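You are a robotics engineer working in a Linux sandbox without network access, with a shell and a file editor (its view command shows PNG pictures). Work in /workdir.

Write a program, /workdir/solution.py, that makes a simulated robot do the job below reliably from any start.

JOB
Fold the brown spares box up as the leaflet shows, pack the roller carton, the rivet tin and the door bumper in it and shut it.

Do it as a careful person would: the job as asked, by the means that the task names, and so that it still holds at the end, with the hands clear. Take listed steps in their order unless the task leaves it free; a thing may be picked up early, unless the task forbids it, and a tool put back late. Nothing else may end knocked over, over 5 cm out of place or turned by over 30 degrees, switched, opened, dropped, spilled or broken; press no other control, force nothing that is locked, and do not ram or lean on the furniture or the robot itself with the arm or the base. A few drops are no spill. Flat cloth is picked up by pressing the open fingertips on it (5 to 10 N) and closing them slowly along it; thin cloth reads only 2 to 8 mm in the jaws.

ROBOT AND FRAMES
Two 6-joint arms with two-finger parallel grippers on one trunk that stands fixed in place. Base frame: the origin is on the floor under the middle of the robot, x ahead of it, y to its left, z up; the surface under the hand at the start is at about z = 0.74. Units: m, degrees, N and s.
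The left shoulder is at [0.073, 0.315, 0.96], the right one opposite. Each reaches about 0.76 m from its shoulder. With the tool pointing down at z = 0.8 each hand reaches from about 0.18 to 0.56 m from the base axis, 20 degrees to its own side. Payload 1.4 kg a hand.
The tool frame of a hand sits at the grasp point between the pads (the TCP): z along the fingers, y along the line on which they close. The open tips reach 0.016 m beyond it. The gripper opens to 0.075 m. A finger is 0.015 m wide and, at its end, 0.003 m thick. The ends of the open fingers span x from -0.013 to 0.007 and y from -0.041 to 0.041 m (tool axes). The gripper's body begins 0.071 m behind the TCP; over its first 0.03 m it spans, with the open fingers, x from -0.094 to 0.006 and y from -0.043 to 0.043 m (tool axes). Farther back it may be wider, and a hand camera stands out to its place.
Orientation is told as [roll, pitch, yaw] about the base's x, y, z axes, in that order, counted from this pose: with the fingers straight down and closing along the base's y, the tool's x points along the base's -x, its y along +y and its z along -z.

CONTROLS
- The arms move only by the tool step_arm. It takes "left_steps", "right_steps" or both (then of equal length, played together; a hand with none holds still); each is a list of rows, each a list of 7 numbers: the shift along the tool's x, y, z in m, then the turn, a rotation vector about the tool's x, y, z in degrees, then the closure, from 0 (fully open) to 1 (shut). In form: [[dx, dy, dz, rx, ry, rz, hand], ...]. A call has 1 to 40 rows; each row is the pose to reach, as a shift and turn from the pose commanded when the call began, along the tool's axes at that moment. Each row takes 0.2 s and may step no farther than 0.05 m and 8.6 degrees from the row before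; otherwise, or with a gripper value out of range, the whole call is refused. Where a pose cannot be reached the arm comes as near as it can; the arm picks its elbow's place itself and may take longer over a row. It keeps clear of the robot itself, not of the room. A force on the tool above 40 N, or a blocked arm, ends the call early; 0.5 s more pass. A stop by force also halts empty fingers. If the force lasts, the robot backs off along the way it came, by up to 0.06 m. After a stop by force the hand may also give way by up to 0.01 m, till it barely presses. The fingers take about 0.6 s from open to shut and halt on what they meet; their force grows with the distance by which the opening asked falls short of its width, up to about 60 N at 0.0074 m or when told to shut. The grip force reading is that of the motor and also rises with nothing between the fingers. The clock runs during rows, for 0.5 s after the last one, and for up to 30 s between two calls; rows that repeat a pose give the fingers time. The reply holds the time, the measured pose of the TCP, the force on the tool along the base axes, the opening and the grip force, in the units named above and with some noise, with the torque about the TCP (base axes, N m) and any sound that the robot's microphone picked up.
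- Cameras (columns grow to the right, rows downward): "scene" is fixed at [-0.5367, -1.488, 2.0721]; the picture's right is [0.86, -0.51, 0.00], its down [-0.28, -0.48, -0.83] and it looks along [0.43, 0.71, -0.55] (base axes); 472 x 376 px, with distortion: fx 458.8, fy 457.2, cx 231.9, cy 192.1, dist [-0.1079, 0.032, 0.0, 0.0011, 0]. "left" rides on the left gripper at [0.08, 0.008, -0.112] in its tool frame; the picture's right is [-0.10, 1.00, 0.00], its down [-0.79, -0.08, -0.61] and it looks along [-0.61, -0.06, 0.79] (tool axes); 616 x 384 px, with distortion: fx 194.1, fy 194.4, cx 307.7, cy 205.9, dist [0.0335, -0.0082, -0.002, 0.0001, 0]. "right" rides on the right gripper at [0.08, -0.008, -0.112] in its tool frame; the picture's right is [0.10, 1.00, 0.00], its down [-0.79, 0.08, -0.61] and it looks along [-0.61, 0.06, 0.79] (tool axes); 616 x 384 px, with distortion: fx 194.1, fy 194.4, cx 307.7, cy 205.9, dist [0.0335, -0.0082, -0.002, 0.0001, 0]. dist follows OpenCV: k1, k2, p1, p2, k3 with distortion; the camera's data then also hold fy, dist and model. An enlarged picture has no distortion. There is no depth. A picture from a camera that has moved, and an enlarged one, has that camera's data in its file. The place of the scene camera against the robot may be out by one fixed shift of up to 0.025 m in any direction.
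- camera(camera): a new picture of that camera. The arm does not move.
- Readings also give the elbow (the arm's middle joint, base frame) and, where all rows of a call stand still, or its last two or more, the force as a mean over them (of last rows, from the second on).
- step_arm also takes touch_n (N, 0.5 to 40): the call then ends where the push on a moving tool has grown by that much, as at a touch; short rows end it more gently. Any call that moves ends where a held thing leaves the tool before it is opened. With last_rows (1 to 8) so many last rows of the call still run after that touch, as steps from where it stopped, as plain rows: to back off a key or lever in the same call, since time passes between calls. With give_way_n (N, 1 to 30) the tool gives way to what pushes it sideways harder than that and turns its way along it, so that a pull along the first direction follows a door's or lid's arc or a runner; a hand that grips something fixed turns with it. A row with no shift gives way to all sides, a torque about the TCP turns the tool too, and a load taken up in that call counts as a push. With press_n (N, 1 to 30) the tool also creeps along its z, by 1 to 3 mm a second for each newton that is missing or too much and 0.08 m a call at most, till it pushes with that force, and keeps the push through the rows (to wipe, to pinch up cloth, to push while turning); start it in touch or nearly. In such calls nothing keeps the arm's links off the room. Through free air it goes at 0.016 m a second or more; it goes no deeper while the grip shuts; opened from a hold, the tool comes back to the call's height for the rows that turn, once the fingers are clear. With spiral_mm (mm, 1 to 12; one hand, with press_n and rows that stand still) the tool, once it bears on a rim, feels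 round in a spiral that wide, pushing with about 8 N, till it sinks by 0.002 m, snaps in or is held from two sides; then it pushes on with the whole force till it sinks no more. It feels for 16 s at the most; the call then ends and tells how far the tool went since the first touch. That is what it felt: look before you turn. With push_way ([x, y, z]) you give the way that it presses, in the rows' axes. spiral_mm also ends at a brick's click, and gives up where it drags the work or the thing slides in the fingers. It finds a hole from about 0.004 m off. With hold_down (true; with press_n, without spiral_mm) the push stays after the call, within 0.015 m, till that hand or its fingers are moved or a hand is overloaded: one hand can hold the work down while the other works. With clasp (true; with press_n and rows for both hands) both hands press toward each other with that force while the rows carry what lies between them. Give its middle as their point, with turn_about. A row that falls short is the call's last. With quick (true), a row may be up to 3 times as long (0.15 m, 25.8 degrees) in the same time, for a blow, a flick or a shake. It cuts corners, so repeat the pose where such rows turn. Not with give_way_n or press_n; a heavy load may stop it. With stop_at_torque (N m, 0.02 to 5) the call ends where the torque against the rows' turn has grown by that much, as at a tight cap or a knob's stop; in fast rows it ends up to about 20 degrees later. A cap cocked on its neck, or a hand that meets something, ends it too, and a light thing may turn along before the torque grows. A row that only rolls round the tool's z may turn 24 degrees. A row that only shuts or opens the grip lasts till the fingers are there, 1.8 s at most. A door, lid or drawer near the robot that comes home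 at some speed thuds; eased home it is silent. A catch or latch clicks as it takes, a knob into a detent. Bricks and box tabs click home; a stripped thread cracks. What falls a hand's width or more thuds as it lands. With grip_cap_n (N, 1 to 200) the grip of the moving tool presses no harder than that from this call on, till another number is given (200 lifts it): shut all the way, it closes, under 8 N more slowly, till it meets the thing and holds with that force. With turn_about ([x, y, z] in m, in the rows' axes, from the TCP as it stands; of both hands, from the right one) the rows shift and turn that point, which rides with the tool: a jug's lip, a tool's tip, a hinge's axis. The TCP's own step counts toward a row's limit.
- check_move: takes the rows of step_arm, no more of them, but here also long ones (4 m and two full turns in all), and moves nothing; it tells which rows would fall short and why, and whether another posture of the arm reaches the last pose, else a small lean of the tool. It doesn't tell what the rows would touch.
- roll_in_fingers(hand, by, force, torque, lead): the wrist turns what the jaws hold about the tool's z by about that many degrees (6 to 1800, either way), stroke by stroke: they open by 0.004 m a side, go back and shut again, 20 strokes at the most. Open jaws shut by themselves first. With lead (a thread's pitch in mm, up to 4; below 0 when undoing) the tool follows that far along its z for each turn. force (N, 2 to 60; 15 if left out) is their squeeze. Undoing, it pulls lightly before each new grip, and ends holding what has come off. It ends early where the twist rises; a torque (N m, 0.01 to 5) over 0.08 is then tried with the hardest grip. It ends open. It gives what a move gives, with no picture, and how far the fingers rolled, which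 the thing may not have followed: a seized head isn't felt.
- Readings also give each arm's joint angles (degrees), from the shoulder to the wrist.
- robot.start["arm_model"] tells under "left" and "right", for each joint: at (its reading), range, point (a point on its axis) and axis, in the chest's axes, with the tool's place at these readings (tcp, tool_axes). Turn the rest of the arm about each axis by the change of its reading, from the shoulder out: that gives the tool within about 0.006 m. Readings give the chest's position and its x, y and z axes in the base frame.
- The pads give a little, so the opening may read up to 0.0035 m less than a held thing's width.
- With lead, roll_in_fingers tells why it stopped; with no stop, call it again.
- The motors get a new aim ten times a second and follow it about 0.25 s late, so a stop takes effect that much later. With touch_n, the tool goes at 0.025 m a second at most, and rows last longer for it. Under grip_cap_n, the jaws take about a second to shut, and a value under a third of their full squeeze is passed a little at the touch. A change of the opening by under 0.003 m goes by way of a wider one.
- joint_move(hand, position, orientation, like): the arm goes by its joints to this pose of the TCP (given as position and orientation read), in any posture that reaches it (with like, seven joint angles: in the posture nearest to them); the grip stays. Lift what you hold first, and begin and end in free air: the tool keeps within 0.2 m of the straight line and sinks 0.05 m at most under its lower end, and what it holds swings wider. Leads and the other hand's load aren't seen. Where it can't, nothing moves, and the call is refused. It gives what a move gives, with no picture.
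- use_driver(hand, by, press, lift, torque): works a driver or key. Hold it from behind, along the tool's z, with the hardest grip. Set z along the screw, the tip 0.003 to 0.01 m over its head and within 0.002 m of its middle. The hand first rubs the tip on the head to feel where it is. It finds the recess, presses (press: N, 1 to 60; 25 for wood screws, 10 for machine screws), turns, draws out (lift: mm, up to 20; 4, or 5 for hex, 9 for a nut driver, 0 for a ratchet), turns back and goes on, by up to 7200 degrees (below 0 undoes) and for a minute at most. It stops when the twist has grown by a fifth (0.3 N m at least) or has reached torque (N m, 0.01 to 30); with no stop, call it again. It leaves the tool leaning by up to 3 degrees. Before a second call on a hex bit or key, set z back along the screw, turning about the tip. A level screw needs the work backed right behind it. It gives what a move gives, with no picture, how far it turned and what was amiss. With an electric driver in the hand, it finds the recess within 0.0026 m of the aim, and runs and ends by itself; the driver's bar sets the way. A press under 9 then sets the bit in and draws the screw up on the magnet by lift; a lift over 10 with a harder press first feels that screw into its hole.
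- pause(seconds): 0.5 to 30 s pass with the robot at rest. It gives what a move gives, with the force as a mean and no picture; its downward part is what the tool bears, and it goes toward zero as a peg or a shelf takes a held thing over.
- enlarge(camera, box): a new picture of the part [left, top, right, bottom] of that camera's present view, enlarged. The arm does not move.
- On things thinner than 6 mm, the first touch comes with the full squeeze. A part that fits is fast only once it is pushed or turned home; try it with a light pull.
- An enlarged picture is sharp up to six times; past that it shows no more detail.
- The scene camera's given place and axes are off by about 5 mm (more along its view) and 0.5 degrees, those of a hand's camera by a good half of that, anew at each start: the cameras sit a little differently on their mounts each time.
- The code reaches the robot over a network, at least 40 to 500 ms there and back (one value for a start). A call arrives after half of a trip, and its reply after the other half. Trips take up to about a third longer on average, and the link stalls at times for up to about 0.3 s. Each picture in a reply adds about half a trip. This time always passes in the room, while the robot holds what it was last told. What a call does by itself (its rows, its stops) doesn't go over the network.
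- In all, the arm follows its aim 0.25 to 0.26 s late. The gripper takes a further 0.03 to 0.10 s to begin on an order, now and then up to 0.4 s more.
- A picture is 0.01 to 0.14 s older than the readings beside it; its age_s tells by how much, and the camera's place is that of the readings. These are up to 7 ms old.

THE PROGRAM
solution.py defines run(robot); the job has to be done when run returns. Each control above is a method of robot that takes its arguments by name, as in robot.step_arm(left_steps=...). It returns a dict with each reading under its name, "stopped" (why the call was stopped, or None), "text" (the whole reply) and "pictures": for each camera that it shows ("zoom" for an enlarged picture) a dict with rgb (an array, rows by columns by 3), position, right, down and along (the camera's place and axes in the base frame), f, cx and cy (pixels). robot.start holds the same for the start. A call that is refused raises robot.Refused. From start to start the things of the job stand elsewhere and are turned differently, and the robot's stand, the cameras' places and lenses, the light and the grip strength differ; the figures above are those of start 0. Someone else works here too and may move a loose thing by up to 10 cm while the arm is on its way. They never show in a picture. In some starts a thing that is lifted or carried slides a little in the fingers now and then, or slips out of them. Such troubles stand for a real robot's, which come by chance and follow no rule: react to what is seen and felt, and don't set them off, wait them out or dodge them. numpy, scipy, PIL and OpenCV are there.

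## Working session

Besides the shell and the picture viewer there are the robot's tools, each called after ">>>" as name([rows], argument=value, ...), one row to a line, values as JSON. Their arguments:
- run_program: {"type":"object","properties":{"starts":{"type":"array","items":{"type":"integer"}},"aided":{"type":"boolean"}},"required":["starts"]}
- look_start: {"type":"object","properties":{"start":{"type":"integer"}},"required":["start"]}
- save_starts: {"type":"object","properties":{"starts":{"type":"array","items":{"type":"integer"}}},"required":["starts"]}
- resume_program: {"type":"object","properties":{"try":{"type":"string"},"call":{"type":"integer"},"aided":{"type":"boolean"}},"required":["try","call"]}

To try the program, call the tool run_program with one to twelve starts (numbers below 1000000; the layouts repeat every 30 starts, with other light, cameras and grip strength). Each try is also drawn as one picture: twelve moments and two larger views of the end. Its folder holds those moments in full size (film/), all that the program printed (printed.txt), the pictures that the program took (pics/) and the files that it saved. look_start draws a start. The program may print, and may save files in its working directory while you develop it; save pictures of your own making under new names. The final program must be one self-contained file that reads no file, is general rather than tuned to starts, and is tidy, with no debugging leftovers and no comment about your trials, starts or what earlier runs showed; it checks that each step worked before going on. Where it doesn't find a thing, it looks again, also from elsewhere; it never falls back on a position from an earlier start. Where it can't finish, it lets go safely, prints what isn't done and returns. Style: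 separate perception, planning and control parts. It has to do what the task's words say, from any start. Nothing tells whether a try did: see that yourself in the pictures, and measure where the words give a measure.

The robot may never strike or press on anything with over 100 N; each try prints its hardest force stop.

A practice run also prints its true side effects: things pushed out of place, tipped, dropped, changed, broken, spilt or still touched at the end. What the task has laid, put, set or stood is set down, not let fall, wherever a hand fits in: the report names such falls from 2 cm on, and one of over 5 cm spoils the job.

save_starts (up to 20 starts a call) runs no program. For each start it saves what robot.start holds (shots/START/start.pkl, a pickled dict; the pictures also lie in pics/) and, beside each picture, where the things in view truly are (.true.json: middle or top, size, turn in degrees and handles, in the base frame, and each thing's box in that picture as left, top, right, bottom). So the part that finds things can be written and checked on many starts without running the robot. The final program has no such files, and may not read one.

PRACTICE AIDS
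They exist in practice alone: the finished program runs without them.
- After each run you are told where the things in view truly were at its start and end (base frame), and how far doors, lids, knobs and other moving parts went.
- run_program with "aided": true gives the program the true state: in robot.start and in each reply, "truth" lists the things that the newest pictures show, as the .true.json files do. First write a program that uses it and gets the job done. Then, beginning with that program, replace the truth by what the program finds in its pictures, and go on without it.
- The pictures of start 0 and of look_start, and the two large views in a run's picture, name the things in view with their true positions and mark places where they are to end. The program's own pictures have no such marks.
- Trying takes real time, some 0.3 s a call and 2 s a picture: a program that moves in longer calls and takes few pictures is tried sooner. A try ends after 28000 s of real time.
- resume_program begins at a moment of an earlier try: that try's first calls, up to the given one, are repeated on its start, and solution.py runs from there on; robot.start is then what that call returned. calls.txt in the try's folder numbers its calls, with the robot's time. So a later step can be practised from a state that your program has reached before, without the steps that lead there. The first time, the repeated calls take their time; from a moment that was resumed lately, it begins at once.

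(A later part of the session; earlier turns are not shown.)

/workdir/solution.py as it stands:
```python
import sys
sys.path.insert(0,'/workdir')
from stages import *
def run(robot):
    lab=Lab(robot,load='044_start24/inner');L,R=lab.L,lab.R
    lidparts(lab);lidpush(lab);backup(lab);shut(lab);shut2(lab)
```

```bash
cd /workdir && cat src/a_geometry.py src/b_arm.py src/d_plan.py
```

```text
import cv2
import numpy as np
from scipy.spatial.transform import Rotation

# ======================================================================================
# Geometry: poses are 4 x 4 matrices, lengths in m, angles in degrees
# ======================================================================================

MM = 0.001
X, Y, Z = np.eye(3)
DOWN = np.diag([-1.0, 1.0, -1.0])
HANDS = ("left", "right")
TABLE_Z = 0.74


def unit(v):
    v = np.asarray(v, float)
    return v / np.maximum(np.linalg.norm(v, axis=-1, keepdims=True), 1e-12)


def mm(*values):
    return np.array(values, float) * MM


def sin(degrees):
    return np.sin(np.radians(degrees))


def cos(degrees):
    return np.cos(np.radians(degrees))


def wrap(degrees, period=360.0):
    return (degrees + period / 2) % period - period / 2


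def rot(vector):
    """Rotation matrix of a rotation vector in degrees."""
    return cv2.Rodrigues(np.radians(np.asarray(vector, float)))[0]


def rotvec(matrix):
    return Rotation.from_matrix(matrix[:3, :3]).as_rotvec(degrees=True)


def pose(position=(0, 0, 0), rotation=np.eye(3)):
    out = np.eye(4)
    out[:3, :3], out[:3, 3] = rotation, position
    return out


def inverse(frame):
    return pose(-frame[:3, :3].T @ frame[:3, 3], frame[:3, :3].T)


def apply(frame, points):
    return np.asarray(points) @ frame[:3, :3].T + frame[:3, 3]


def about(point, vector):
    """The motion that turns by a rotation vector about a point."""
    turn = rot(vector)
    return pose(point - turn @ point, turn)


def blend(a, b, share):
    turn = rot(rotvec(inverse(a) @ b) * share)
    return pose(a[:3, 3] + (b[:3, 3] - a[:3, 3]) * share, a[:3, :3] @ turn)


def heading(vector):
    return np.degrees(np.arctan2(vector[1], vector[0]))


# ======================================================================================
# Model of the box. Its frame lies on the table under the middle of the floor panel,
# y towards the front wall, z up. Outlines are those of the flat blank, in mm.
# ======================================================================================

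BOARD = 2.8 * MM


class Panel:
    """A rigid piece of the blank that hangs on its parent by a crease."""

    def __init__(self, parent, pivot, outward, outline):
        self.parent = parent
        self.pivot = np.append(mm(*pivot), BOARD / 2)
        self.outward = np.asarray(outward, float)
        self.axis = np.cross(self.outward, Z)
        self.outline = np.array(outline, float) * MM
        if cv2.contourArea(self.outline.astype(np.float32), oriented=True) < 0:
            self.outline = self.outline[::-1]


def _blank():
    def both(half):
        return half + [(-x, y) for x, y in reversed(half)]

    def mirrored(points, sx, sy=1):
        return [(sx * x, sy * y) for x, y in points]

    side = [(91.5, -73), (144, -73), (144, 73), (91.5, 73)]
    ear = [(94.6, 73), (142.4, 73), (142.4, 113.5), (132.5, 133), (94.6, 133)]
    wing = [(87, 136), (95, 137.5), (106, 144), (116, 157), (124, 170), (132, 186),
            (132, 249.5), (87, 267.5)]
    inner = [(88.3, 136.3), (85.5, 186), (68, 186), (67, 189), (35, 189), (34, 186)]
    panels = {
        "floor": Panel(None, (0, 0), Y, both([(91.5, -76.5), (91.5, 76.5)])),
        "front": Panel("floor", (0, 76.5), Y, both([(91, 76.5), (93, 84), (93, 129)])),
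        "top": Panel("front", (0, 129), Y, both([(88.5, 129), (88.3, 136.3)])),
        "inner": Panel("top", (0, 136.3), Y, both(inner)),
        "back": Panel("floor", (0, -76.5), -Y, both([(91.5, -76.5), (91.5, -130)])),
        "lid": Panel("back", (0, -130), -Y, both([(87, -130), (87, -273)])),
        "flap": Panel("lid", (0, -273), -Y, both([(83, -273), (71, -318)])),
    }
    for tag, s in (("+", 1), ("-", -1)):
        panels["side" + tag] = Panel("floor", (s * 91.5, 0), s * X, mirrored(side, s))
        panels["front ear" + tag] = Panel("side" + tag, (s * 118.5, 73), Y, mirrored(ear, s))
        panels["back ear" + tag] = Panel("side" + tag, (s * 118.5, -73), -Y, mirrored(ear, s, -1))
        panels["wing" + tag] = Panel("lid", (s * 87, -201.5), s * X, mirrored(wing, s, -1))
    return panels


PANELS = _blank()
CREASES = [name for name, panel in PANELS.items() if panel.parent]


def fold(angles):
    """For each panel, the motion that takes it from the flat blank to these crease angles."""
    frames = {"floor": np.eye(4)}
    for name in CREASES:
        panel = PANELS[name]
        frames[name] = frames[panel.parent] @ about(panel.pivot, panel.axis * angles.get(name, 0.0))
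    return frames


def inside_outline(outline, points):
    x, y = points[:, :1], points[:, 1:2]
    (x0, y0), (x1, y1) = outline.T, np.roll(outline, -1, 0).T
    crossing = x0 + (y - y0) * (x1 - x0) / np.where(y1 == y0, 1.0, y1 - y0)
    return (((y0 > y) != (y1 > y)) & (x < crossing)).sum(1) % 2 == 1


def first_hit(frames, eye, targets):
    """Where the rays from the eye first meet the board: 1 is at the target, inf is nowhere."""
    nearest = np.full(len(targets), np.inf)
    for name, panel in PANELS.items():
        back = inverse(frames[name])
        start = apply(back, eye)
        ways = apply(back, targets) - start
        share = (BOARD / 2 - start[2]) / np.where(ways[:, 2] == 0, 1e-12, ways[:, 2])
        hit = (share > 0) & inside_outline(panel.outline, start + ways * share[:, None])
        nearest = np.where(hit, np.minimum(nearest, share), nearest)
    return nearest


PANEL_BLOCKS = np.array([[[*panel.outline.min(0), 0], [*panel.outline.max(0), BOARD]]
                         for panel in PANELS.values()])
from a_geometry import *  # build: drop
from scipy.spatial.distance import cdist

# ======================================================================================
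# Model of the arms
# ======================================================================================

JOINT_LIMITS = np.array([[-148, 148], [-88, 118], [2, 175], [-88, 88], [-88, 88], [-118, 118.0]])
JOINT_FRICTION = np.array([0.22, 0.8, 0.4, 0.35, 0.45, 0.35])  # how far a joint trails its aim
JOINT_STIFFNESS = np.radians([80, 80, 80, 10, 10, 10])  # N m a degree
GEAR_GIVE = 0.08  # of a joint's strain; the readings do not show it
JOINT_AXES = (Z, Y, Y, Y, Z, X)
LINKS = mm((0, 0, 0), (20, 0, 0), (0, 0, 264), (245, 0, 60), (74, 0, 0), (0, 0, 0))
FLANGE = pose(mm(166.3, 0, -44), rot(Y * 90))
ARM_BASE = {"left": mm(60, 300, 960), "right": mm(60, -300, 960)}
FULL_OPENING = 75 * MM
TIP = mm(0, 0, 16)


def link_frames(hand, joints):
    frame, frames = pose(ARM_BASE[hand]), []
    for link, axis, angle in zip(LINKS, JOINT_AXES, joints - [0, 0, 90, 0, 0, 0]):
        frame = frame @ pose(link, rot(axis * angle))
        frames.append(frame)
    return frames


def forward(hand, joints):
    return link_frames(hand, joints)[-1] @ FLANGE


def backward(hand, tool):
    """Joint angles for a tool pose. Beyond the arm's reach the elbow leaves its limits."""
    wrist = tool @ inverse(FLANGE)
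    x, y, z = wrist[:3, 3] - ARM_BASE[hand]
    swing = np.degrees(np.arctan2(y, x))
    rest = rot(-Z * swing) @ wrist[:3, :3]
    yaw = np.degrees(np.arcsin(np.clip(rest[1, 0], -1, 1)))
    pitch = wrap(np.degrees(np.arctan2(-rest[2, 0], rest[0, 0])) - 90) + 90
    rest = rot(-Z * yaw) @ rot(-Y * pitch) @ rest
    roll = np.degrees(np.arctan2(rest[2, 1], rest[1, 1]))
    out = np.hypot(x, y) - LINKS[1, 0] - LINKS[4, 0] * cos(pitch)
    up = z + LINKS[4, 0] * sin(pitch)
    upper, fore = LINKS[2, 2], np.linalg.norm(LINKS[3])
    stretch = (out ** 2 + up ** 2 - upper ** 2 - fore ** 2) / (2 * upper * fore)
    bend = np.degrees(np.arccos(np.clip(stretch, -1, 1))) - 500 * max(stretch - 0.97, 0)
    lift = np.degrees(np.arctan2(out, up) - np.arctan2(fore * sin(bend), upper + fore * cos(bend)))
    elbow = bend + np.degrees(np.arctan2(LINKS[3, 2], LINKS[3, 0]))
    return np.array([swing, lift, elbow, pitch - lift - elbow + 90, yaw, roll])


def joint_margin(joints):
    return min((joints - JOINT_LIMITS[:, 0]).min(), (JOINT_LIMITS[:, 1] - joints).min())


def spare_travel(joints):
    """Roughly how far the hand is from the end of a joint's range or of the arm's reach."""
    bend = joints[2] - np.degrees(np.arctan2(LINKS[3, 2], LINKS[3, 0]))
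    stretch = np.sign(bend) * 0.516 * (1 - cos(bend / 2))
    return min(joint_margin(joints) * 2.5 * MM, stretch - 5 * MM)


def tip_jacobian(hand, joints):
    """Shift of the fingertips (rows: per joint, m a radian)."""
    frames = link_frames(hand, joints)
    tip = apply(frames[-1] @ FLANGE, TIP)
    axes = [frame[:3, :3] @ axis for frame, axis in zip(frames, JOINT_AXES)]
    return np.cross(axes, [tip - frame[:3, 3] for frame in frames])


def gravity_torque(hand, joints):
    frames = link_frames(hand, joints)
    places = np.array([frame[:3, 3] for frame in frames])
    axes = np.array([frame[:3, :3] @ axis for frame, axis in zip(frames, JOINT_AXES)])
    masses = np.array([0, 1.47, 0.98, 0.47, 0.4, 0.7])
    centres = np.array([places[0], places[1:3].mean(0), places[2:4].mean(0), places[4], places[4],
                        apply(frames[5], mm(76, 0, 0))])
    levers = np.array([masses[j:] @ (centres[j:] - places[j]) for j in range(6)])
    return 9.81 * (levers[:, 0] * axes[:, 1] - levers[:, 1] * axes[:, 0])


# What an arm's readings leave out: joint zeros, sag (degrees per N m), the place (mm) and
# lean of its base, and the place of the fingertips (mm). Likely values and their spreads.
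ERROR_MEAN = np.r_[np.zeros(6), 0.03, 0.11, 0.37, 0, 0, 0, 0, -0.8, -1, 0, -0.5]
ERROR_SPREAD = np.r_[1.2, 1.2, 1.5, 2.5, 2.5, 3.0, 0.03, 0.06, 0.12, 5, 5, 3, 0.3, 0.3, 1, 1, 1]


def true_pose(hand, joints, errors):
    bent = joints + errors[:6]
    bent[1:] += errors[[6, 7, 8, 8, 8]] * gravity_torque(hand, joints)[1:]
    base = pose(errors[9:12] * MM) @ about(ARM_BASE[hand], np.append(errors[12:14], 0))
    return base @ forward(hand, bent) @ pose(errors[14:17] * MM)


# The shape of an arm, as balls (x, y, z, radius)

def _finger_balls():
    """One finger: its pad lies in the plane y = 0 and it thickens towards +y."""
    levels = [(14, -5, 3), (10, -9, 4), (5, -14, 4.5), (0, -19, 5), (-6, -24, 6.5), (-13, -30, 8.5),
              (-21, -37, 12), (-30, -46, 15), (-41, -60, 20), (-57, -92, 27)]
    return np.array([mm(x, thick / 2, z, thick / 2) for z, end, thick in levels
                     for x in np.linspace(6.5 - thick / 2, end + thick / 2, 3 if z > 7 else 5)])


FINGER_BALLS = _finger_balls()
BODY_BALLS = mm(*[(x, y, -78, 12) for x in np.linspace(-4, -84, 5) for y in np.linspace(-35, 35, 5)],
                *[(-44, 0, z, 31) for z in range(-105, -190, -20)],
                (-88, -46, -72, 12), (-88, 46, -78, 12), (-78, 0, -95, 16))
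CAMERA_BALLS = mm(*[(x, 0, -124, 10) for x in range(0, 80, 15)], (88, 0, -122, 24))
FOREARM_BALLS = mm((0, 0, 0, 50), *[(x, 0, 60, 38) for x in range(45, 246, 25)])
WRIST_BALLS = mm((40, 0, 0, 36), (74, 0, 35, 34), (74, 0, 67, 34))
PLATFORM = mm((-300, -440, 820), (160, 440, 860))


def carried(frame, balls):
    return np.column_stack([apply(frame, balls[:, :3]), balls[:, 3]])


def hand_balls(tool, opening, camera=True):
    finger = FINGER_BALLS + [0, opening / 2, 0, 0]
    parts = [finger, finger * [1, -1, 1, 1], BODY_BALLS] + [CAMERA_BALLS] * camera
    return carried(tool, np.vstack(parts))


def arm_balls(hand, joints):
    """The forearm and the wrist with its motor."""
    frames = link_frames(hand, joints)
    return np.vstack([carried(frames[2], FOREARM_BALLS), carried(frames[3], WRIST_BALLS)])


def gap_between(a, b):
    return (cdist(a[:, :3], b[:, :3]) - a[:, 3:] - b[:, 3]).min()


def gaps_to_block(balls, block):
    beyond = np.maximum(block[0] - balls[:, :3], balls[:, :3] - block[1])
    return np.linalg.norm(np.maximum(beyond, 0), axis=1) + np.minimum(beyond.max(1), 0) - balls[:, 3]
from c_world import *  # build: drop
import itertools

# ======================================================================================
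# Planning: attitudes of the hands, clearances and free ways
# ======================================================================================


class Trouble(Exception):
    """A step did not work."""


def attitude(azimuth, lean_x=0.0, lean_y=0.0):
    """Fingers down with their slanted edge towards the azimuth; the wrist leans to +x and +y."""
    return rot(Y * lean_x) @ rot(-X * lean_y) @ rot(Z * azimuth) @ DOWN


class Step:
    """A pose of a hand, with its opening, the force it exerts and the creases' angles by then."""

    def __init__(self, tool, opening=0.0, push=(0, 0, 0), speed=0.1, angles=None):
        self.tool, self.opening, self.speed = tool, opening, speed
        self.push, self.angles = np.asarray(push, float), angles or {}

    def within(self, frame):
        return Step(frame @ self.tool, self.opening, frame[:3, :3] @ self.push, self.speed,
                    self.angles)


def pushing(hand, joints, push):
    """The joint aims at which the soft arm exerts this force."""
    if not push.any():
        return joints
    return joints + tip_jacobian(hand, joints) @ push / JOINT_STIFFNESS * (1 + GEAR_GIVE)


def told_balls(hand, joints):
    """The parts that the robot keeps apart, where it takes them to be."""
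    return np.vstack([carried(forward(hand, joints), BODY_BALLS), arm_balls(hand, joints)])


def gaps_to_box(world, balls, angles=None):
    frames = fold({**world.angles, **(angles or {})})
    gaps = np.full(len(balls), np.inf)
    for name, block in zip(PANELS, PANEL_BLOCKS):
        local = apply(inverse(world.box @ frames[name]), balls[:, :3])
        gaps = np.minimum(gaps, gaps_to_block(np.column_stack([local, balls[:, 3]]), block))
    return gaps


class Posture:
    """An arm's shape, both where it truly is and where its controller takes it to be."""

    def __init__(self, world, hand, joints, opening, push=np.zeros(3)):
        self.world, self.joints = world, joints
        self.aim = pushing(hand, joints, push)
        self.true = np.vstack([hand_balls(world.tool(hand, joints), opening),
                               arm_balls(hand, joints)])
        self.told = told_balls(hand, self.aim)

    def rooms(self, angles=None, touching=False):
        """How much is to spare in each respect. While touching, the fingertips do not count."""
        balls = self.true[self.true[:, 3] > 7 * MM] if touching else self.true
        platform = min(gaps_to_block(b, PLATFORM).min() for b in (self.true, self.told))
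        bonus = 8 * MM * touching
        return {"joints": min(spare_travel(self.joints), spare_travel(self.aim)),
                "platform": platform - 5 * MM,
                "table": (balls[:, 2] - balls[:, 3]).min() - TABLE_Z + bonus,
                "box": gaps_to_box(self.world, balls, angles).min() + bonus,
                "things": self.world.gap_to_things(balls) + bonus}

    def gap_to(self, other):
        return min(gap_between(self.true, other.true), gap_between(self.told, other.told)) - 10 * MM


class Job:
    """What a hand is to do, as steps in the box's frame for any attitude of the hand.

    The attitude (azimuth, lean to x, lean to y) may differ from the liked one by up to the leeway.
    """

    def __init__(self, hand, steps_for, liked, leeway=(30, 14, 14)):
        self.hand, self.steps_for = hand, steps_for
        shares = [(0, -0.5, 0.5, -1, 1) if spare else (0,) for spare in leeway]
        shares = sorted(itertools.product(*shares), key=np.linalg.norm)
        self.attitudes = np.array(liked) + np.array(shares) * leeway

    def options(self, world):
        for angles in self.attitudes:
            steps = [step.within(world.box) for step in self.steps_for(attitude(*angles))]
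            steps = steps[::-max(1, len(steps) // 6)]
            postures = [Posture(world, self.hand, world.joints_for(self.hand, step.tool),
                                step.opening, step.push) for step in steps]
            room = min(min(posture.rooms(step.angles, touching=True).values())
                       for posture, step in zip(postures, steps))
            yield room, angles, postures


def choose_attitudes(world, *jobs, other=None, wanted=15 * MM):
    """The attitudes nearest to the liked ones that leave the wanted room, or else the most."""
    standing = [(np.inf, None, [other] if other else [])]
    seen = [[], [] if len(jobs) == 2 else standing]
    best, choice = -np.inf, None
    for options in itertools.zip_longest(*(job.options(world) for job in jobs)):
        for k, option in enumerate(options):
            if option is None or option[0] <= best:
                continue
            seen[k].append(option)
            for partner in seen[1 - k]:
                room = min(option[0], partner[0])
                for a, b in itertools.product(option[2], partner[2]):
                    room = min(room, a.gap_to(b)) if room > best else room
                if room > best + MM:
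                    best, choice = room, [option[1], partner[1]][::1 - 2 * k]
        if best >= wanted:
            break
    print("   attitudes", choice, round(best / MM))  # build: drop
    if best < -3 * MM:
        raise Trouble("the hands have no room to work")
    return [attitude(*angles) for angles in choice[:len(jobs)]]


def find_way(world, hand, start, goal, opening, other):
    """Joint angles to pass from start to goal through free air, or None."""
    def room(joints):
        posture = Posture(world, hand, joints, opening)
        return np.array([*posture.rooms().values(), posture.gap_to(other)])

    if room(goal)[-1] < 0:
        return None
    ends = [(joints, room(joints) - 2 * MM) for joints in (start, goal)]

    def clear(joints):
        needed = [spare + np.abs(joints - end).max() * 0.3 * MM for end, spare in ends]
        return (room(joints) > np.minimum(np.minimum(*needed), mm(4, 12, 25, 20, 20, 15))).all()

    def passes(a, b):
        count = int(np.abs((b - a) * [1, 1, 1, 0.6, 0.5, 0.3]).max() / 2.5) + 1
        shares = sorted(np.arange(1, count) / count, key=lambda share: abs(share - 0.5))
        return all(clear(a + (b - a) * share) for share in shares)

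    def stops(joints):
        tool = world.tool(hand, joints)
        aside = np.sign(ARM_BASE[hand][1]) * Y
        shifts = [Z * 0.05, Z * 0.12, (Z + aside) * 0.08, aside * 0.1, Z * 0.2, (Z + aside) * 0.16]
        return [world.joints_for(hand, pose(shift) @ tool) for shift in shifts]

    random = np.random.default_rng(0)
    fixed = [stop for pair in zip(stops(start), stops(goal)) for stop in pair] + [REST[hand]]
    drawn = [start + (goal - start) * random.uniform() + random.normal(0, 20, 6) for _ in range(120)]
    if passes(start, goal):
        return [goal]
    trees = [[[start]], [[goal]]]
    for stop in filter(clear, fixed + drawn):
        ways = [next((way + [stop] for way in tree[:8] if passes(way[-1], stop)), None)
                for tree in trees]
        if all(ways):
            return ways[0][1:] + ways[1][-2::-1]
        for tree, way in zip(trees, ways):
            tree += [way] if way else []
    return None


REST = {hand: backward(hand, pose([0.33, side * 0.3, 0.98], attitude(-side * 20)))
        for hand, side in zip(HANDS, (1, -1))}
```

```bash
cd /workdir && cat src/e_control.py dev.py dry.py
```

```text
from d_plan import *  # build: drop
import re

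# ======================================================================================
# Control
# ======================================================================================

CUT_SHORT = r".*(?:out of reach|commanded pose is now).*"


class Arm:
    """Turns true tool poses into rows for one arm, and keeps track of what it was told."""

    def __init__(self, hand, world, reading):
        self.hand, self.world = hand, world
        self.queue = []
        self.closure = 0.0
        self.read(reading)
        self.restart()

    def read(self, reading):
        turn = Rotation.from_euler("xyz", reading[self.hand + "_orientation"], degrees=True)
        self.reading = pose(reading[self.hand + "_position"], turn.as_matrix() @ DOWN)
        self.joints = backward(self.hand, self.reading)
        self.opening = reading[self.hand + "_opening"]
        self.force = np.array(reading[self.hand + "_wrist_force"])

    def restart(self):
        """Take up the command from where the arm stands."""
        self.told, self.aim_joints, self.lead = self.reading, self.joints, np.zeros(6)
        self.push = np.zeros(3)
        self.queue.clear()

    @property
    def strain(self):
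        """How far a load holds each joint off its aim."""
        return backward(self.hand, self.told) - self.lead * JOINT_FRICTION - self.joints

    @property
    def links(self):
        """The joint angles behind the gears, which give under a load."""
        return self.joints - self.strain * GEAR_GIVE

    @property
    def exerted(self):
        softness = tip_jacobian(self.hand, self.joints) / JOINT_STIFFNESS[:, None]
        return np.linalg.lstsq(softness, self.strain, rcond=None)[0]

    @property
    def tool(self):
        return self.world.tool(self.hand, self.links)

    @property
    def aim(self):
        return self.world.tool(self.hand, self.aim_joints)

    def _add(self, joints):
        if joint_margin(joints) < -3:
            raise Trouble(f"the {self.hand} arm cannot reach that far")
        self.lead = np.clip(self.lead + (joints - self.aim_joints) / 0.12, -1, 1)
        self.aim_joints = joints
        led = pushing(self.hand, joints, self.push) + self.lead * JOINT_FRICTION
        led = np.clip(led, *(JOINT_LIMITS + [0.5, -0.5]).T)
        last, target = self.queue[-1][0] if self.queue else self.told, forward(self.hand, led)
        count = self._rows(last, target, 0.048, 8.3)
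        self.queue += [(blend(last, target, (i + 1) / count), self.closure, self.push)
                       for i in range(count)]

    @staticmethod
    def _rows(a, b, shift, turn):
        change = inverse(a) @ b
        return max(1, int(np.ceil(max(np.linalg.norm(change[:3, 3]) / shift,
                                      np.linalg.norm(rotvec(change)) / turn))))

    def line(self, tool, speed=0.15, push=(0, 0, 0)):
        """Go straight to a pose; push is the force that the tips are to exert there."""
        start, old, new = self.aim, self.push, np.asarray(push, float)
        count = self._rows(start, pose((new - old) * 2 * MM) @ tool, speed * 0.2, 7.0)
        for i in range(count):
            self.push = old + (new - old) * (i + 1) / count
            self._add(self.world.joints_for(self.hand, blend(start, tool, (i + 1) / count)))
        return self

    def swing(self, joints):
        """Go by the joints, through free air."""
        start = self.aim_joints
        count = int(np.abs(joints - start).max() / 7) + 1
        for i in range(count):
            self._add(start + (joints - start) * (i + 1) / count)
        return self

    def follow(self, steps):
        for step in steps:
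            self.open(step.opening).line(step.tool, step.speed, step.push)
        return self

    def brace(self, worker, weight):
        """Keep bearing down, and meet the other hand's queued sideways push row by row."""
        for _, _, push in worker.queue[len(self.queue):]:
            self.push = np.append(-0.3 * push[:2], -weight)
            self._add(self.aim_joints)
        return self

    def wait(self, rows=1):
        for _ in range(rows):
            self._add(self.aim_joints)
        return self

    def open(self, width):
        self.closure = float(np.clip(1 - width / FULL_OPENING, 0, 1))
        return self

    def rows(self, count):
        """The next rows of the queue; the last one is repeated if there are too few."""
        self.queue += self.queue[-1:] * (count - len(self.queue))
        changes = [(inverse(self.told) @ target, closure) for target, closure, _ in self.queue[:count]]
        return [[*map(float, change[:3, 3]), *map(float, rotvec(change)), closure]
                for change, closure in changes]

    def played(self, count):
        self.told, self.queue = self.queue[count - 1][0], self.queue[count:]


class Rig:
    """The robot: plays what the arms have queued and takes pictures."""

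    def __init__(self, robot, world):
        self.robot, self.world = robot, world
        self.arms = {hand: Arm(hand, world, robot.start) for hand in HANDS}
        self.text = ""

    def play(self, **options):
        self.text = ""
        while any(arm.queue for arm in self.arms.values()):
            busy = [arm for arm in self.arms.values() if arm.queue]
            count = min(40, max(len(arm.queue) for arm in busy))
            reply = self._call("step_arm", **{arm.hand + "_steps": arm.rows(count) for arm in busy},
                               **options)
            why = reply["stopped"] or "".join(re.findall(CUT_SHORT, reply["text"]))
            if why and "left the tool" not in why:
                for arm in self.arms.values():
                    arm.restart()
                raise Trouble(f"a move was cut short ({why})")
            for arm in busy:
                arm.played(min(map(int, re.findall(r"row (\d+)", why) + [count])))
            if why:
                print("   resumed after", why)  # build: drop
                for arm in sorted(self.arms.values(), key=lambda arm: arm.push[2]):
                    self.retell(arm)

    def retell(self, arm):
        """Make sure that the arm's command is the one on record."""
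        turn = Rotation.from_matrix(arm.told[:3, :3] @ DOWN).as_euler("xyz", degrees=True)
        self._call("joint_move", hand=arm.hand, position=arm.told[:3, 3].tolist(),
                   orientation=turn.tolist())

    def _call(self, control, **arguments):
        try:
            reply = getattr(self.robot, control)(**arguments)
        except self.robot.Refused as refusal:
            raise Trouble(f"{control} was refused ({refusal})") from refusal
        self.text += reply["text"]
        for arm in self.arms.values():
            arm.read(reply)
        return reply

    def travel(self, **steps):
        """Take one hand or both through free air to the poses of these steps."""
        goals = [(hand, self.world.joints_for(hand, step.tool), step.opening)
                 for hand, step in steps.items()]
        orders = list(itertools.permutations(goals))
        if len(goals) == 2:
            orders += [((b[0], REST[b[0]], b[2]), a, b) for a, b in orders]
        for order in orders:
            ways = self._ways(order)
            if ways:
                for (hand, _, opening), way in zip(order, ways):
                    for joints in way:
                        self.arms[hand].open(opening).swing(joints)
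                    self.play()
                return
        raise Trouble("there is no free way for the hands")

    def _ways(self, order):
        state = {hand: (arm.aim_joints, arm.opening, arm.push) for hand, arm in self.arms.items()}
        ways = []
        for hand, goal, opening in order:
            start, width, _ = state.pop(hand)
            (other, stance), = state.items()
            ways.append(find_way(self.world, hand, start, goal, max(width, opening),
                                 Posture(self.world, other, *stance)))
            if ways[-1] is None:
                return None
            state[hand] = (goal, opening, np.zeros(3))
        return ways

    def view(self, hand, reply=None):
        picture = (reply or self.robot.camera(camera=hand))["pictures"][hand]
        return View(picture, hand, {arm.hand: (arm.links, arm.opening) for arm in self.arms.values()})
"""experiment helpers (aided)"""
import sys,pickle
sys.path[:0]=['/workdir','/workdir/src']
from e_control import *
np.set_printoptions(precision=1,suppress=True,linewidth=170)
TN={'lid flap':'flap','inner wall':'inner','wall top':'top','front wall':'front','back wall':'back','lid':'lid'}
for w,t in(('left','+'),('right','-')):
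    TN.update({w+' side':'side'+t,w+' lid wing':'wing'+t,w+' front ear':'front ear'+t,w+' back ear':'back ear'+t})
def true_state(truth,old=None):
    T={t['name'][17:]:t for t in truth if t['name'].startswith('brown')}
    A=dict(old or {});A.update({TN[k]:t['now'] for k,t in T.items() if k in TN});F=fold(A)
    def known(n):
        p=PANELS[n].parent
        return p=='floor' or (any(TN.get(k)==p for k in T) and known(p))
    a=[apply(F[TN[k]],PANELS[TN[k]].pivot) for k in T if k in TN and known(TN[k])];b=[T[k]['pivot'] for k in T if k in TN and known(TN[k])]
    if '' in T:a.append([0,0,0]);b.append(T['']['centre'])
    if len(a)<2:return None,A
    a=np.array(a)[:,:2]@[1,1j];b=np.array(b)[:,:2]@[1,1j]
    w=((b-b.mean())*np.conj(a-a.mean())).sum();w/=abs(w);c=b.mean()-w*a.mean()
    return pose([c.real,c.imag,.74],rot(Z*np.degrees(np.angle(w)))),A
class W:
    def __init__(s,run=None,foot=.635):
        s.foot=foot;s.angles={};s.box=pose([.38,0,.74])
        if run:s.err,s.mount=pickle.load(open(f'/workdir/runs/{run}/W.pkl','rb'))
        else:s.err={h:ERROR_MEAN for h in HANDS}
    def tool(s,h,j): return true_pose(h,j,s.err[h])
    def joints_for(s,h,tool):
        nominal=tool
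        for _ in range(3):
            j=backward(h,nominal);nominal=tool@inverse(s.tool(h,j))@forward(h,j)
        return backward(h,nominal)
    def gap_to_things(s,b): return ((s.foot-b[:,0])*cos(20)+(b[:,2]-.74)*sin(20)-b[:,3]).min()
def search(w,jobs,cap=.03,keep=40,show=3):
    """jobs: (hand, fn(R)->steps in box frame, azimuths, leans x, leans y)"""
    O=[]
    for h,fn,*grid in jobs:
        o=[]
        for c in itertools.product(*grid):
            st=[t.within(w.box) for t in fn(attitude(*c))];st=[st[i] for i in sorted(set(np.linspace(0,len(st)-1,7).round().astype(int)))]
            if min(joint_margin(backward(h,t.tool)) for t in st)<-5:continue
            P=[Posture(w,h,w.joints_for(h,t.tool),t.opening,t.push) for t in st];rs=[p.rooms(t.angles,True) for p,t in zip(P,st)];room={k:min(r[k] for r in rs) for k in rs[0]};o.append((min(room.values()),c,P,room))
        o.sort(key=lambda x:-x[0]);O.append(o)
        if not o:print('none for',h);return
    f=lambda x:(x[1],{k[:2]:round(v*1000) for k,v in x[3].items()})
    if len(O)==1:
        for x in O[0][:show]:print(f(x))
        return
    O=[[x for x in o if x[0]>min(cap,o[0][0])-.015] for o in O];O=[o[::max(1,len(o)//keep)] for o in O]
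    res=[]
    for a in O[0]:
        for b in O[1]:
            g=min(p.gap_to(b[2][-1]) for p in a[2]);res.append((min(g,a[0],b[0],cap)+.05*(min(g,.06)+a[0]+b[0]),g,a,b))
    res.sort(key=lambda x:-x[0])
    for _,g,a,b in res[:show]:print('gap',round(g*1000),f(a),f(b))
class Spy:
    def __init__(s,robot): s.robot=robot;s.start=robot.start;s.Refused=robot.Refused;s.last=robot.start;s.n=0
    def __getattr__(s,n):
        def f(**k):
            s.last=getattr(s.robot,n)(**k);s.n+=1
            open('texts.txt','a').write(f'--- {s.n} {n} {s.last.get("stopped")}\n'+s.last['text']+'\n')
            for l in s.last['text'].splitlines():
                if any(w in l for w in('click','thud','heard','sound')):print('  <<',l[:120],'>>')
            return s.last
        return f
ori=attitude
LOOKS=[((.33,.08,.93),(0,0,0)),((.36,.05,.86),(-90,0,15)),((.44,0,.85),(-130,0,15)),((.33,-.05,.83),(-20,-20,20)),((.28,.05,.81),(-60,5,0))]
class Lab:
    def __init__(s,robot,load=None):
        s.robot=Spy(robot);s.shots=[];s.A={};s.gauge=np.eye(4);s.T=None
        if load:
            s.w,arms,s.A,s.gauge,s.T,n=pickle.load(open('/workdir/runs/'+load+'.pkl','rb'));s.rig=Rig(s.robot,s.w)
            s.rig.arms=arms;s.robot.n=n
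            if type(robot).__name__=='Mock':robot.T={h:a.told for h,a in arms.items()}
            s.L,s.R=s.rig.arms.values();s.sync();return
        w=s.w=World();rig=s.rig=Rig(s.robot,w);s.L,s.R=rig.arms.values();V={}
        for h in HANDS:
            v=V[h]=rig.view(h,robot.start);w.mount[h],q=find_mount(v,inverse(rig.arms[h].reading)@v.told)
        F=sorted([(*find_blank(V[h],w.camera(V[h])),h) for h in HANDS],key=lambda f:-f[0]);w.place_box(F[0][1])
        for q,B,h in F:
            if q>.4:w.observe(V[h],inverse(w.camera(V[h]))@B)
        for h,k in zip(HANDS,(1,-1)):
            o=HANDS[k>0];rig.travel(**{o:Step(w.tool(o,REST[o]),.075)})
            for p,a in LOOKS:
                f=lambda R:[Step(inverse(w.box)@pose([p[0],w.box[1,3]+.02*k+p[1]*k,p[2]],R),.075)]
                R,=choose_attitudes(w,Job(h,f,np.multiply(a,[k,1,k])));rig.travel(**{h:f(R)[0].within(w.box)});s.look(h)
        s.peek();s.gauge=w.box@inverse(s.T);print('gauge',(w.box-s.T)[:3,3]*1000,rotvec(s.gauge));s.sync();s.save('cal')
    def save(s,name):
        pickle.dump((s.w,s.rig.arms,s.A,s.gauge,s.T,s.robot.n),open(name+'.pkl','wb'));print('saved',name,'at call',s.robot.n)
    def look(s,h):
        a=s.rig.arms[h];v=s.rig.view(h);T=inverse(s.w.box)@a.tool;q=s.w.observe(v);print('  look',h[0],round(q,2),len(s.w.last[1]),(inverse(s.w.box)@a.tool-T)[:3,3]*1000);return v
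    def peek(s):
        B,s.A=true_state(s.robot.last['truth'],s.A)
        if B is not None:s.T=s.gauge@B
    def sync(s):
        s.peek();s.B=s.T;s.w.place_box(s.T)
        for n,a in s.A.items():s.w.expect(n,a,.3)
    def run(s,a,steps): return a.follow([t.within(s.B) for t in steps])
    def goto(s,*pairs): s.rig.travel(**{a.hand:t.within(s.B) for a,t in zip(pairs[::2],pairs[1::2])})
    def snap(s,*hands):
        for h in hands or HANDS:
            v=s.rig.view(h);s.peek();s.shots.append((v,s.T,dict(s.A),pickle.dumps(s.w)))
        pickle.dump(s.shots,open('S.pkl','wb'))
    def at(s,p,R,tip=TIP): return s.B@pose(mm(*p)-R@tip,R)
    def go(s,tag=None,a=None,names=(),tip=TIP,**o):
        s.rig.play(**o);s.peek()
        if tag is None:return
        D=inverse(s.B)@s.T
        print(tag,'tip',(apply(inverse(s.T)@a.tool,tip)*1000).round(1),'f',(s.B[:3,:3].T@a.exerted).round(),'op',round(a.opening*1000),[s.A.get(n) for n in names],'box',(D[:2,3]*1000).round(),round(rotvec(D)[2]))
"""kinematic dry run of an experiment script: python dry.py [start]"""
import sys,runpy,os
sys.path.insert(0,'/workdir')
from dev import *
import dev
class Mock:
    class Refused(Exception):pass
    def __init__(s,n):
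        s.start=pickle.load(open(f'/workdir/shots/{n}/start.pkl','rb'));s.start['truth']=[];s.r=dict(s.start,text='',stopped=None);s.n=0
        s.T={h:Arm(h,None,s.start).reading for h in HANDS};s.op={h:.075 for h in HANDS}
    def step_arm(s,**k):
        s.n+=1;base=dict(s.T);hs=[h for h in HANDS if h+'_steps' in k];worst={}
        for i in range(len(k[hs[0]+'_steps'])):
            for h in hs:
                r=k[h+'_steps'][i];s.T[h]=base[h]@pose(r[:3],rot(r[3:6]));s.op[h]=(1-r[6])*.075
            b={h:told_balls(h,backward(h,s.T[h])) for h in HANDS}
            for key,v in[('arms',gap_between(*b.values()))]+[('plat '+h,gaps_to_block(b[h],PLATFORM).min()) for h in hs]+[('joint '+h,spare_travel(backward(h,s.T[h]))+.005) for h in hs]:
                if v<worst.get(key,(.015,))[0]:worst[key]=(v,i+1)
        if worst:print('   !! call',s.n,{k:(round(v*1000),i) for k,(v,i) in worst.items()},file=sys.stderr)
        for h in hs:
            s.r[h+'_position']=s.T[h][:3,3];s.r[h+'_orientation']=Rotation.from_matrix(s.T[h][:3,:3]@DOWN).as_euler('xyz',degrees=True);s.r[h+'_opening']=s.op[h]
        return dict(s.r)
    def camera(s,**k):return s.start
    def check_move(s,**k):return dict(s.r)
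    pause=check_move
def peek(s):
    s.T=getattr(s,'mockT',None)
    if s.T is None:s.T=eval(os.environ.get("BOX","pose([.384,-.029,.74],rot(Z*1.5))"))
    for n in CREASES:s.A.setdefault(n,0)
Lab.peek=peek
World.observe=lambda s,v,g=None:(setattr(s,'last',(0,[])),1)[1]
os.chdir('/tmp');out=sys.stdout
class F:
    def write(s,t):
        if any(w in t for w in('reach','way','room','attit')):out.write(t+'\n')
    def flush(s):pass
if '-v' not in sys.argv:sys.stdout=F()
runpy.run_path('/workdir/solution.py')['run'](Mock(24))
```

>>> resume_program(try="044_start24", call=106, aided=true)

```text
start 24: the program crashed; ended at 488 s after 52 calls; force stops 1, the hardest at 40 N; side effects: none; picture: runs/047_start24/film.png
truly, at the start (base frame, m): brown spares box middle [0.443, 0.001, 0.741], turned -176.0 degrees; roller carton middle [0.434, 0.289, 0.751], turned -118.0 degrees; brown spares box inside top [0.443, 0.0, 0.743], turned -176.0 degrees; rivet tin middle [0.554, 0.323, 0.75], turned -109.0 degrees; door bumper middle [0.408, -0.417, 0.75], turned 85.0 degrees; brown spares box right front ear middle [0.319, 0.096, 0.741], turned to -0.0 degrees (shut 90.0, open 0.0); brown spares box wall top middle [0.435, 0.134, 0.741], turned to -0.0 degrees (shut 90.0, open 0.0); brown spares box inner wall middle [0.433, 0.164, 0.741], turned to -0.0 degrees (shut 90.0, open 0.0); brown spares box front wall middle [0.437, 0.104, 0.741], turned to -0.0 degrees (shut 90.0, open 0.0); brown spares box right side middle [0.325, -0.006, 0.741], turned to 0.0 degrees (shut 90.0, open 0.0); brown spares box right back ear middle [0.332, -0.109, 0.741], turned to 0.0 degrees (shut 90.0, open 0.0); brown spares box right lid wing middle [0.35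, -0.21, 0.741], turned to 0.0 degrees (shut 90.0, open 0.0); brown spares box back wall middle [0.45, -0.102, 0.741], turned to -0.0 degrees (shut 90.0, open 0.0); brown spares box left front ear middle [0.554, 0.111, 0.741], turned to -0.0 degrees (shut 90.0, open 0.0); brown spares box lid middle [0.457, -0.2, 0.741], turned to 0.0 degrees (shut 90.0, open 0.0); brown spares box left side middle [0.561, 0.009, 0.741], turned to 0.0 degrees (shut 90.0, open 0.0)
truly, at the end (base frame, m): brown spares box middle [0.38, 0.081, 0.741], turned 178.0 degrees; roller carton middle [0.434, 0.289, 0.751], turned -118.0 degrees; brown spares box inside top [0.379, 0.079, 0.743], turned 178.0 degrees; rivet tin middle [0.554, 0.323, 0.75], turned -109.0 degrees; door bumper middle [0.407, -0.421, 0.75], turned 85.0 degrees; brown spares box wall top middle [0.383, 0.154, 0.795], turned to 80.2 degrees (shut 90.0, open 0.0); brown spares box lid flap middle [0.367, -0.213, 0.745], turned to 8.1 degrees (shut 90.0, open 0.0); brown spares box inner wall middle [0.383, 0.15, 0.77], turned to 98.9 degrees (shut 90.0, open 0.0); brown spares box front wall middle [0.383, 0.157, 0.768], turned to 89.5 degrees (shut 90.0, open 0.0); brown spares box lid middle [0.371, -0.12, 0.742], turned to -0.0 degrees (shut 90.0, open 0.0); brown spares box left front ear middle [0.445, 0.151, 0.769], turned to 89.6 degrees (shut 90.0, open 0.0); brown spares box left lid wing middle [0.455, -0.127, 0.762], turned to 97.2 degrees (shut 90.0, open 0.0); brown spares box right lid wing middle [0.285, -0.12, 0.762], turned to 92.2 degrees (shut 90.0, open 0.0); brown spares box right side middle [0.288, 0.085, 0.768], turned to 88.8 degrees (shut 90.0, open 0.0); brown spares box left side middle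 [0.472, 0.077, 0.768], turned to 88.8 degrees (shut 90.0, open 0.0); brown spares box back wall middle [0.375, -0.022, 0.742], turned to 0.0 degrees (shut 90.0, open 0.0)
truly, parts that move: brown spares box right front ear turns from 90 (shut) to 0 (open) degrees: -0 at the start, -0 to 91.4 on the way, 89.6 at the end; brown spares box wall top turns from 90 (shut) to 0 (open) degrees: -0 at the start, -0 to 97.8 on the way, 80.2 at the end; brown spares box inner wall turns from 90 (shut) to 0 (open) degrees: -0 at the start, -0 to 105.9 on the way, 98.9 at the end; brown spares box front wall turns from 90 (shut) to 0 (open) degrees: -0 at the start, -0 to 90.6 on the way, 89.5 at the end; brown spares box right side turns from 90 (shut) to 0 (open) degrees: 0 at the start, 0 to 90.9 on the way, 88.8 at the end; brown spares box right back ear turns from 90 (shut) to 0 (open) degrees: 0 at the start, 0 to 77.5 on the way, 76.6 at the end; brown spares box right lid wing turns from 90 (shut) to 0 (open) degrees: 0 at the start, 0 to 155.6 on the way, 92.2 at the end; brown spares box back wall turns from 90 (shut) to 0 (open) degrees: -0 at the start, -0.1 to 2.5 on the way, 0 at the end
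drag [383.1  36.2] -4.3
drag [380.5  75.3] -2.1
  look r 0.88 137 [ 0.4  1.7 -0.1]
pinch tip [ 100.2 -215.5   15.5] f [ -1.  -0. -20.] op 55 [32.8] box [ 0. -0.] 0
rel tip [ 103.2 -218.7   53.7] f [-0. -0.  1.] op 68 [12.7] box [ 0. -0.] 0
  look r 0.8 119 [-2.1 -4.8  0.1]
pinch tip [-100.2 -218.8   14.9] f [ -0.   0. -20.] op 53 [32.0] box [-0.  0.] 0
rel tip [-106.5 -216.2   57.1] f [ 0. -0. -1.] op 68 [12.2] box [-0.  0.] 0
saved pinched at call 121
top tip [  51.9 -228.2   17.2] f [-1.  0. -3.] op 0 [163.5] box [ 0. -0.] 0
rest tip [ 106.4 -228.2   77.8] f [0. 0. 0.] op 0 [97.2] box [ 0. -0.] 0
top tip [ -54.  -223.8   20.7] f [ 2. -1. -2.] op 0 [155.6] box [ 0. -0.] 0
rest tip [-108.  -225.3   80.7] f [ 0. -0. -0.] op 0 [92.3] box [ 0. -0.] 0
top tip [  -7.2 -256.8   38.9] f [ 0. -1. -0.] op 0 [14.6] box [-0.  0.] 0
rest tip [   0.2 -312.5   75.3] f [-0. -1.  1.] op 0 [14.6] box [-0.  0.] 0
saved lidparts at call 146
up tip [ -1.8 -41.7 211.1] f [-0. -1.  1.] op 0 [0.1, -0.1, 14.6, 97.2, 92.2, 76.9] box [-0.  0.] 0
rest tip [   1.3 -306.3  137. ] f [ 0.  0. -1.] op 0 [0.1, -0.1, 8.1, 97.2, 92.2, 76.9] box [-0.  0.] 0
saved back at call 155
Traceback (most recent call last):
  File "solution.py", line 6, in run
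    lidparts(lab);lidpush(lab);backup(lab);shut(lab);shut2(lab)
                                           ~~~~^^^^^
  File "/workdir/stages.py", line 141, in shut
    lab.goto(L,HS[0],R,S[0]);lab.run(L,HS[1:]);lab.go();lab.run(R,S);lab.go('tilt',R,BN,TIP+Y*.03);lab.sync();lab.save('tilt')
                                               ~~~~~~^^
  File "/workdir/dev.py", line 105, in go
    s.rig.play(**o);s.peek()
    ~~~~~~~~~~^^^^^
  File "/workdir/src/e_control.py", line 143, in play
    raise Trouble(f"a move was cut short ({why})")
d_plan.Trouble: a move was cut short (stopped in row 13 (left hand): the force on the tool passed its limit at 40 N (the readings are from after the stop); the commanded pose is now the measured one)
```

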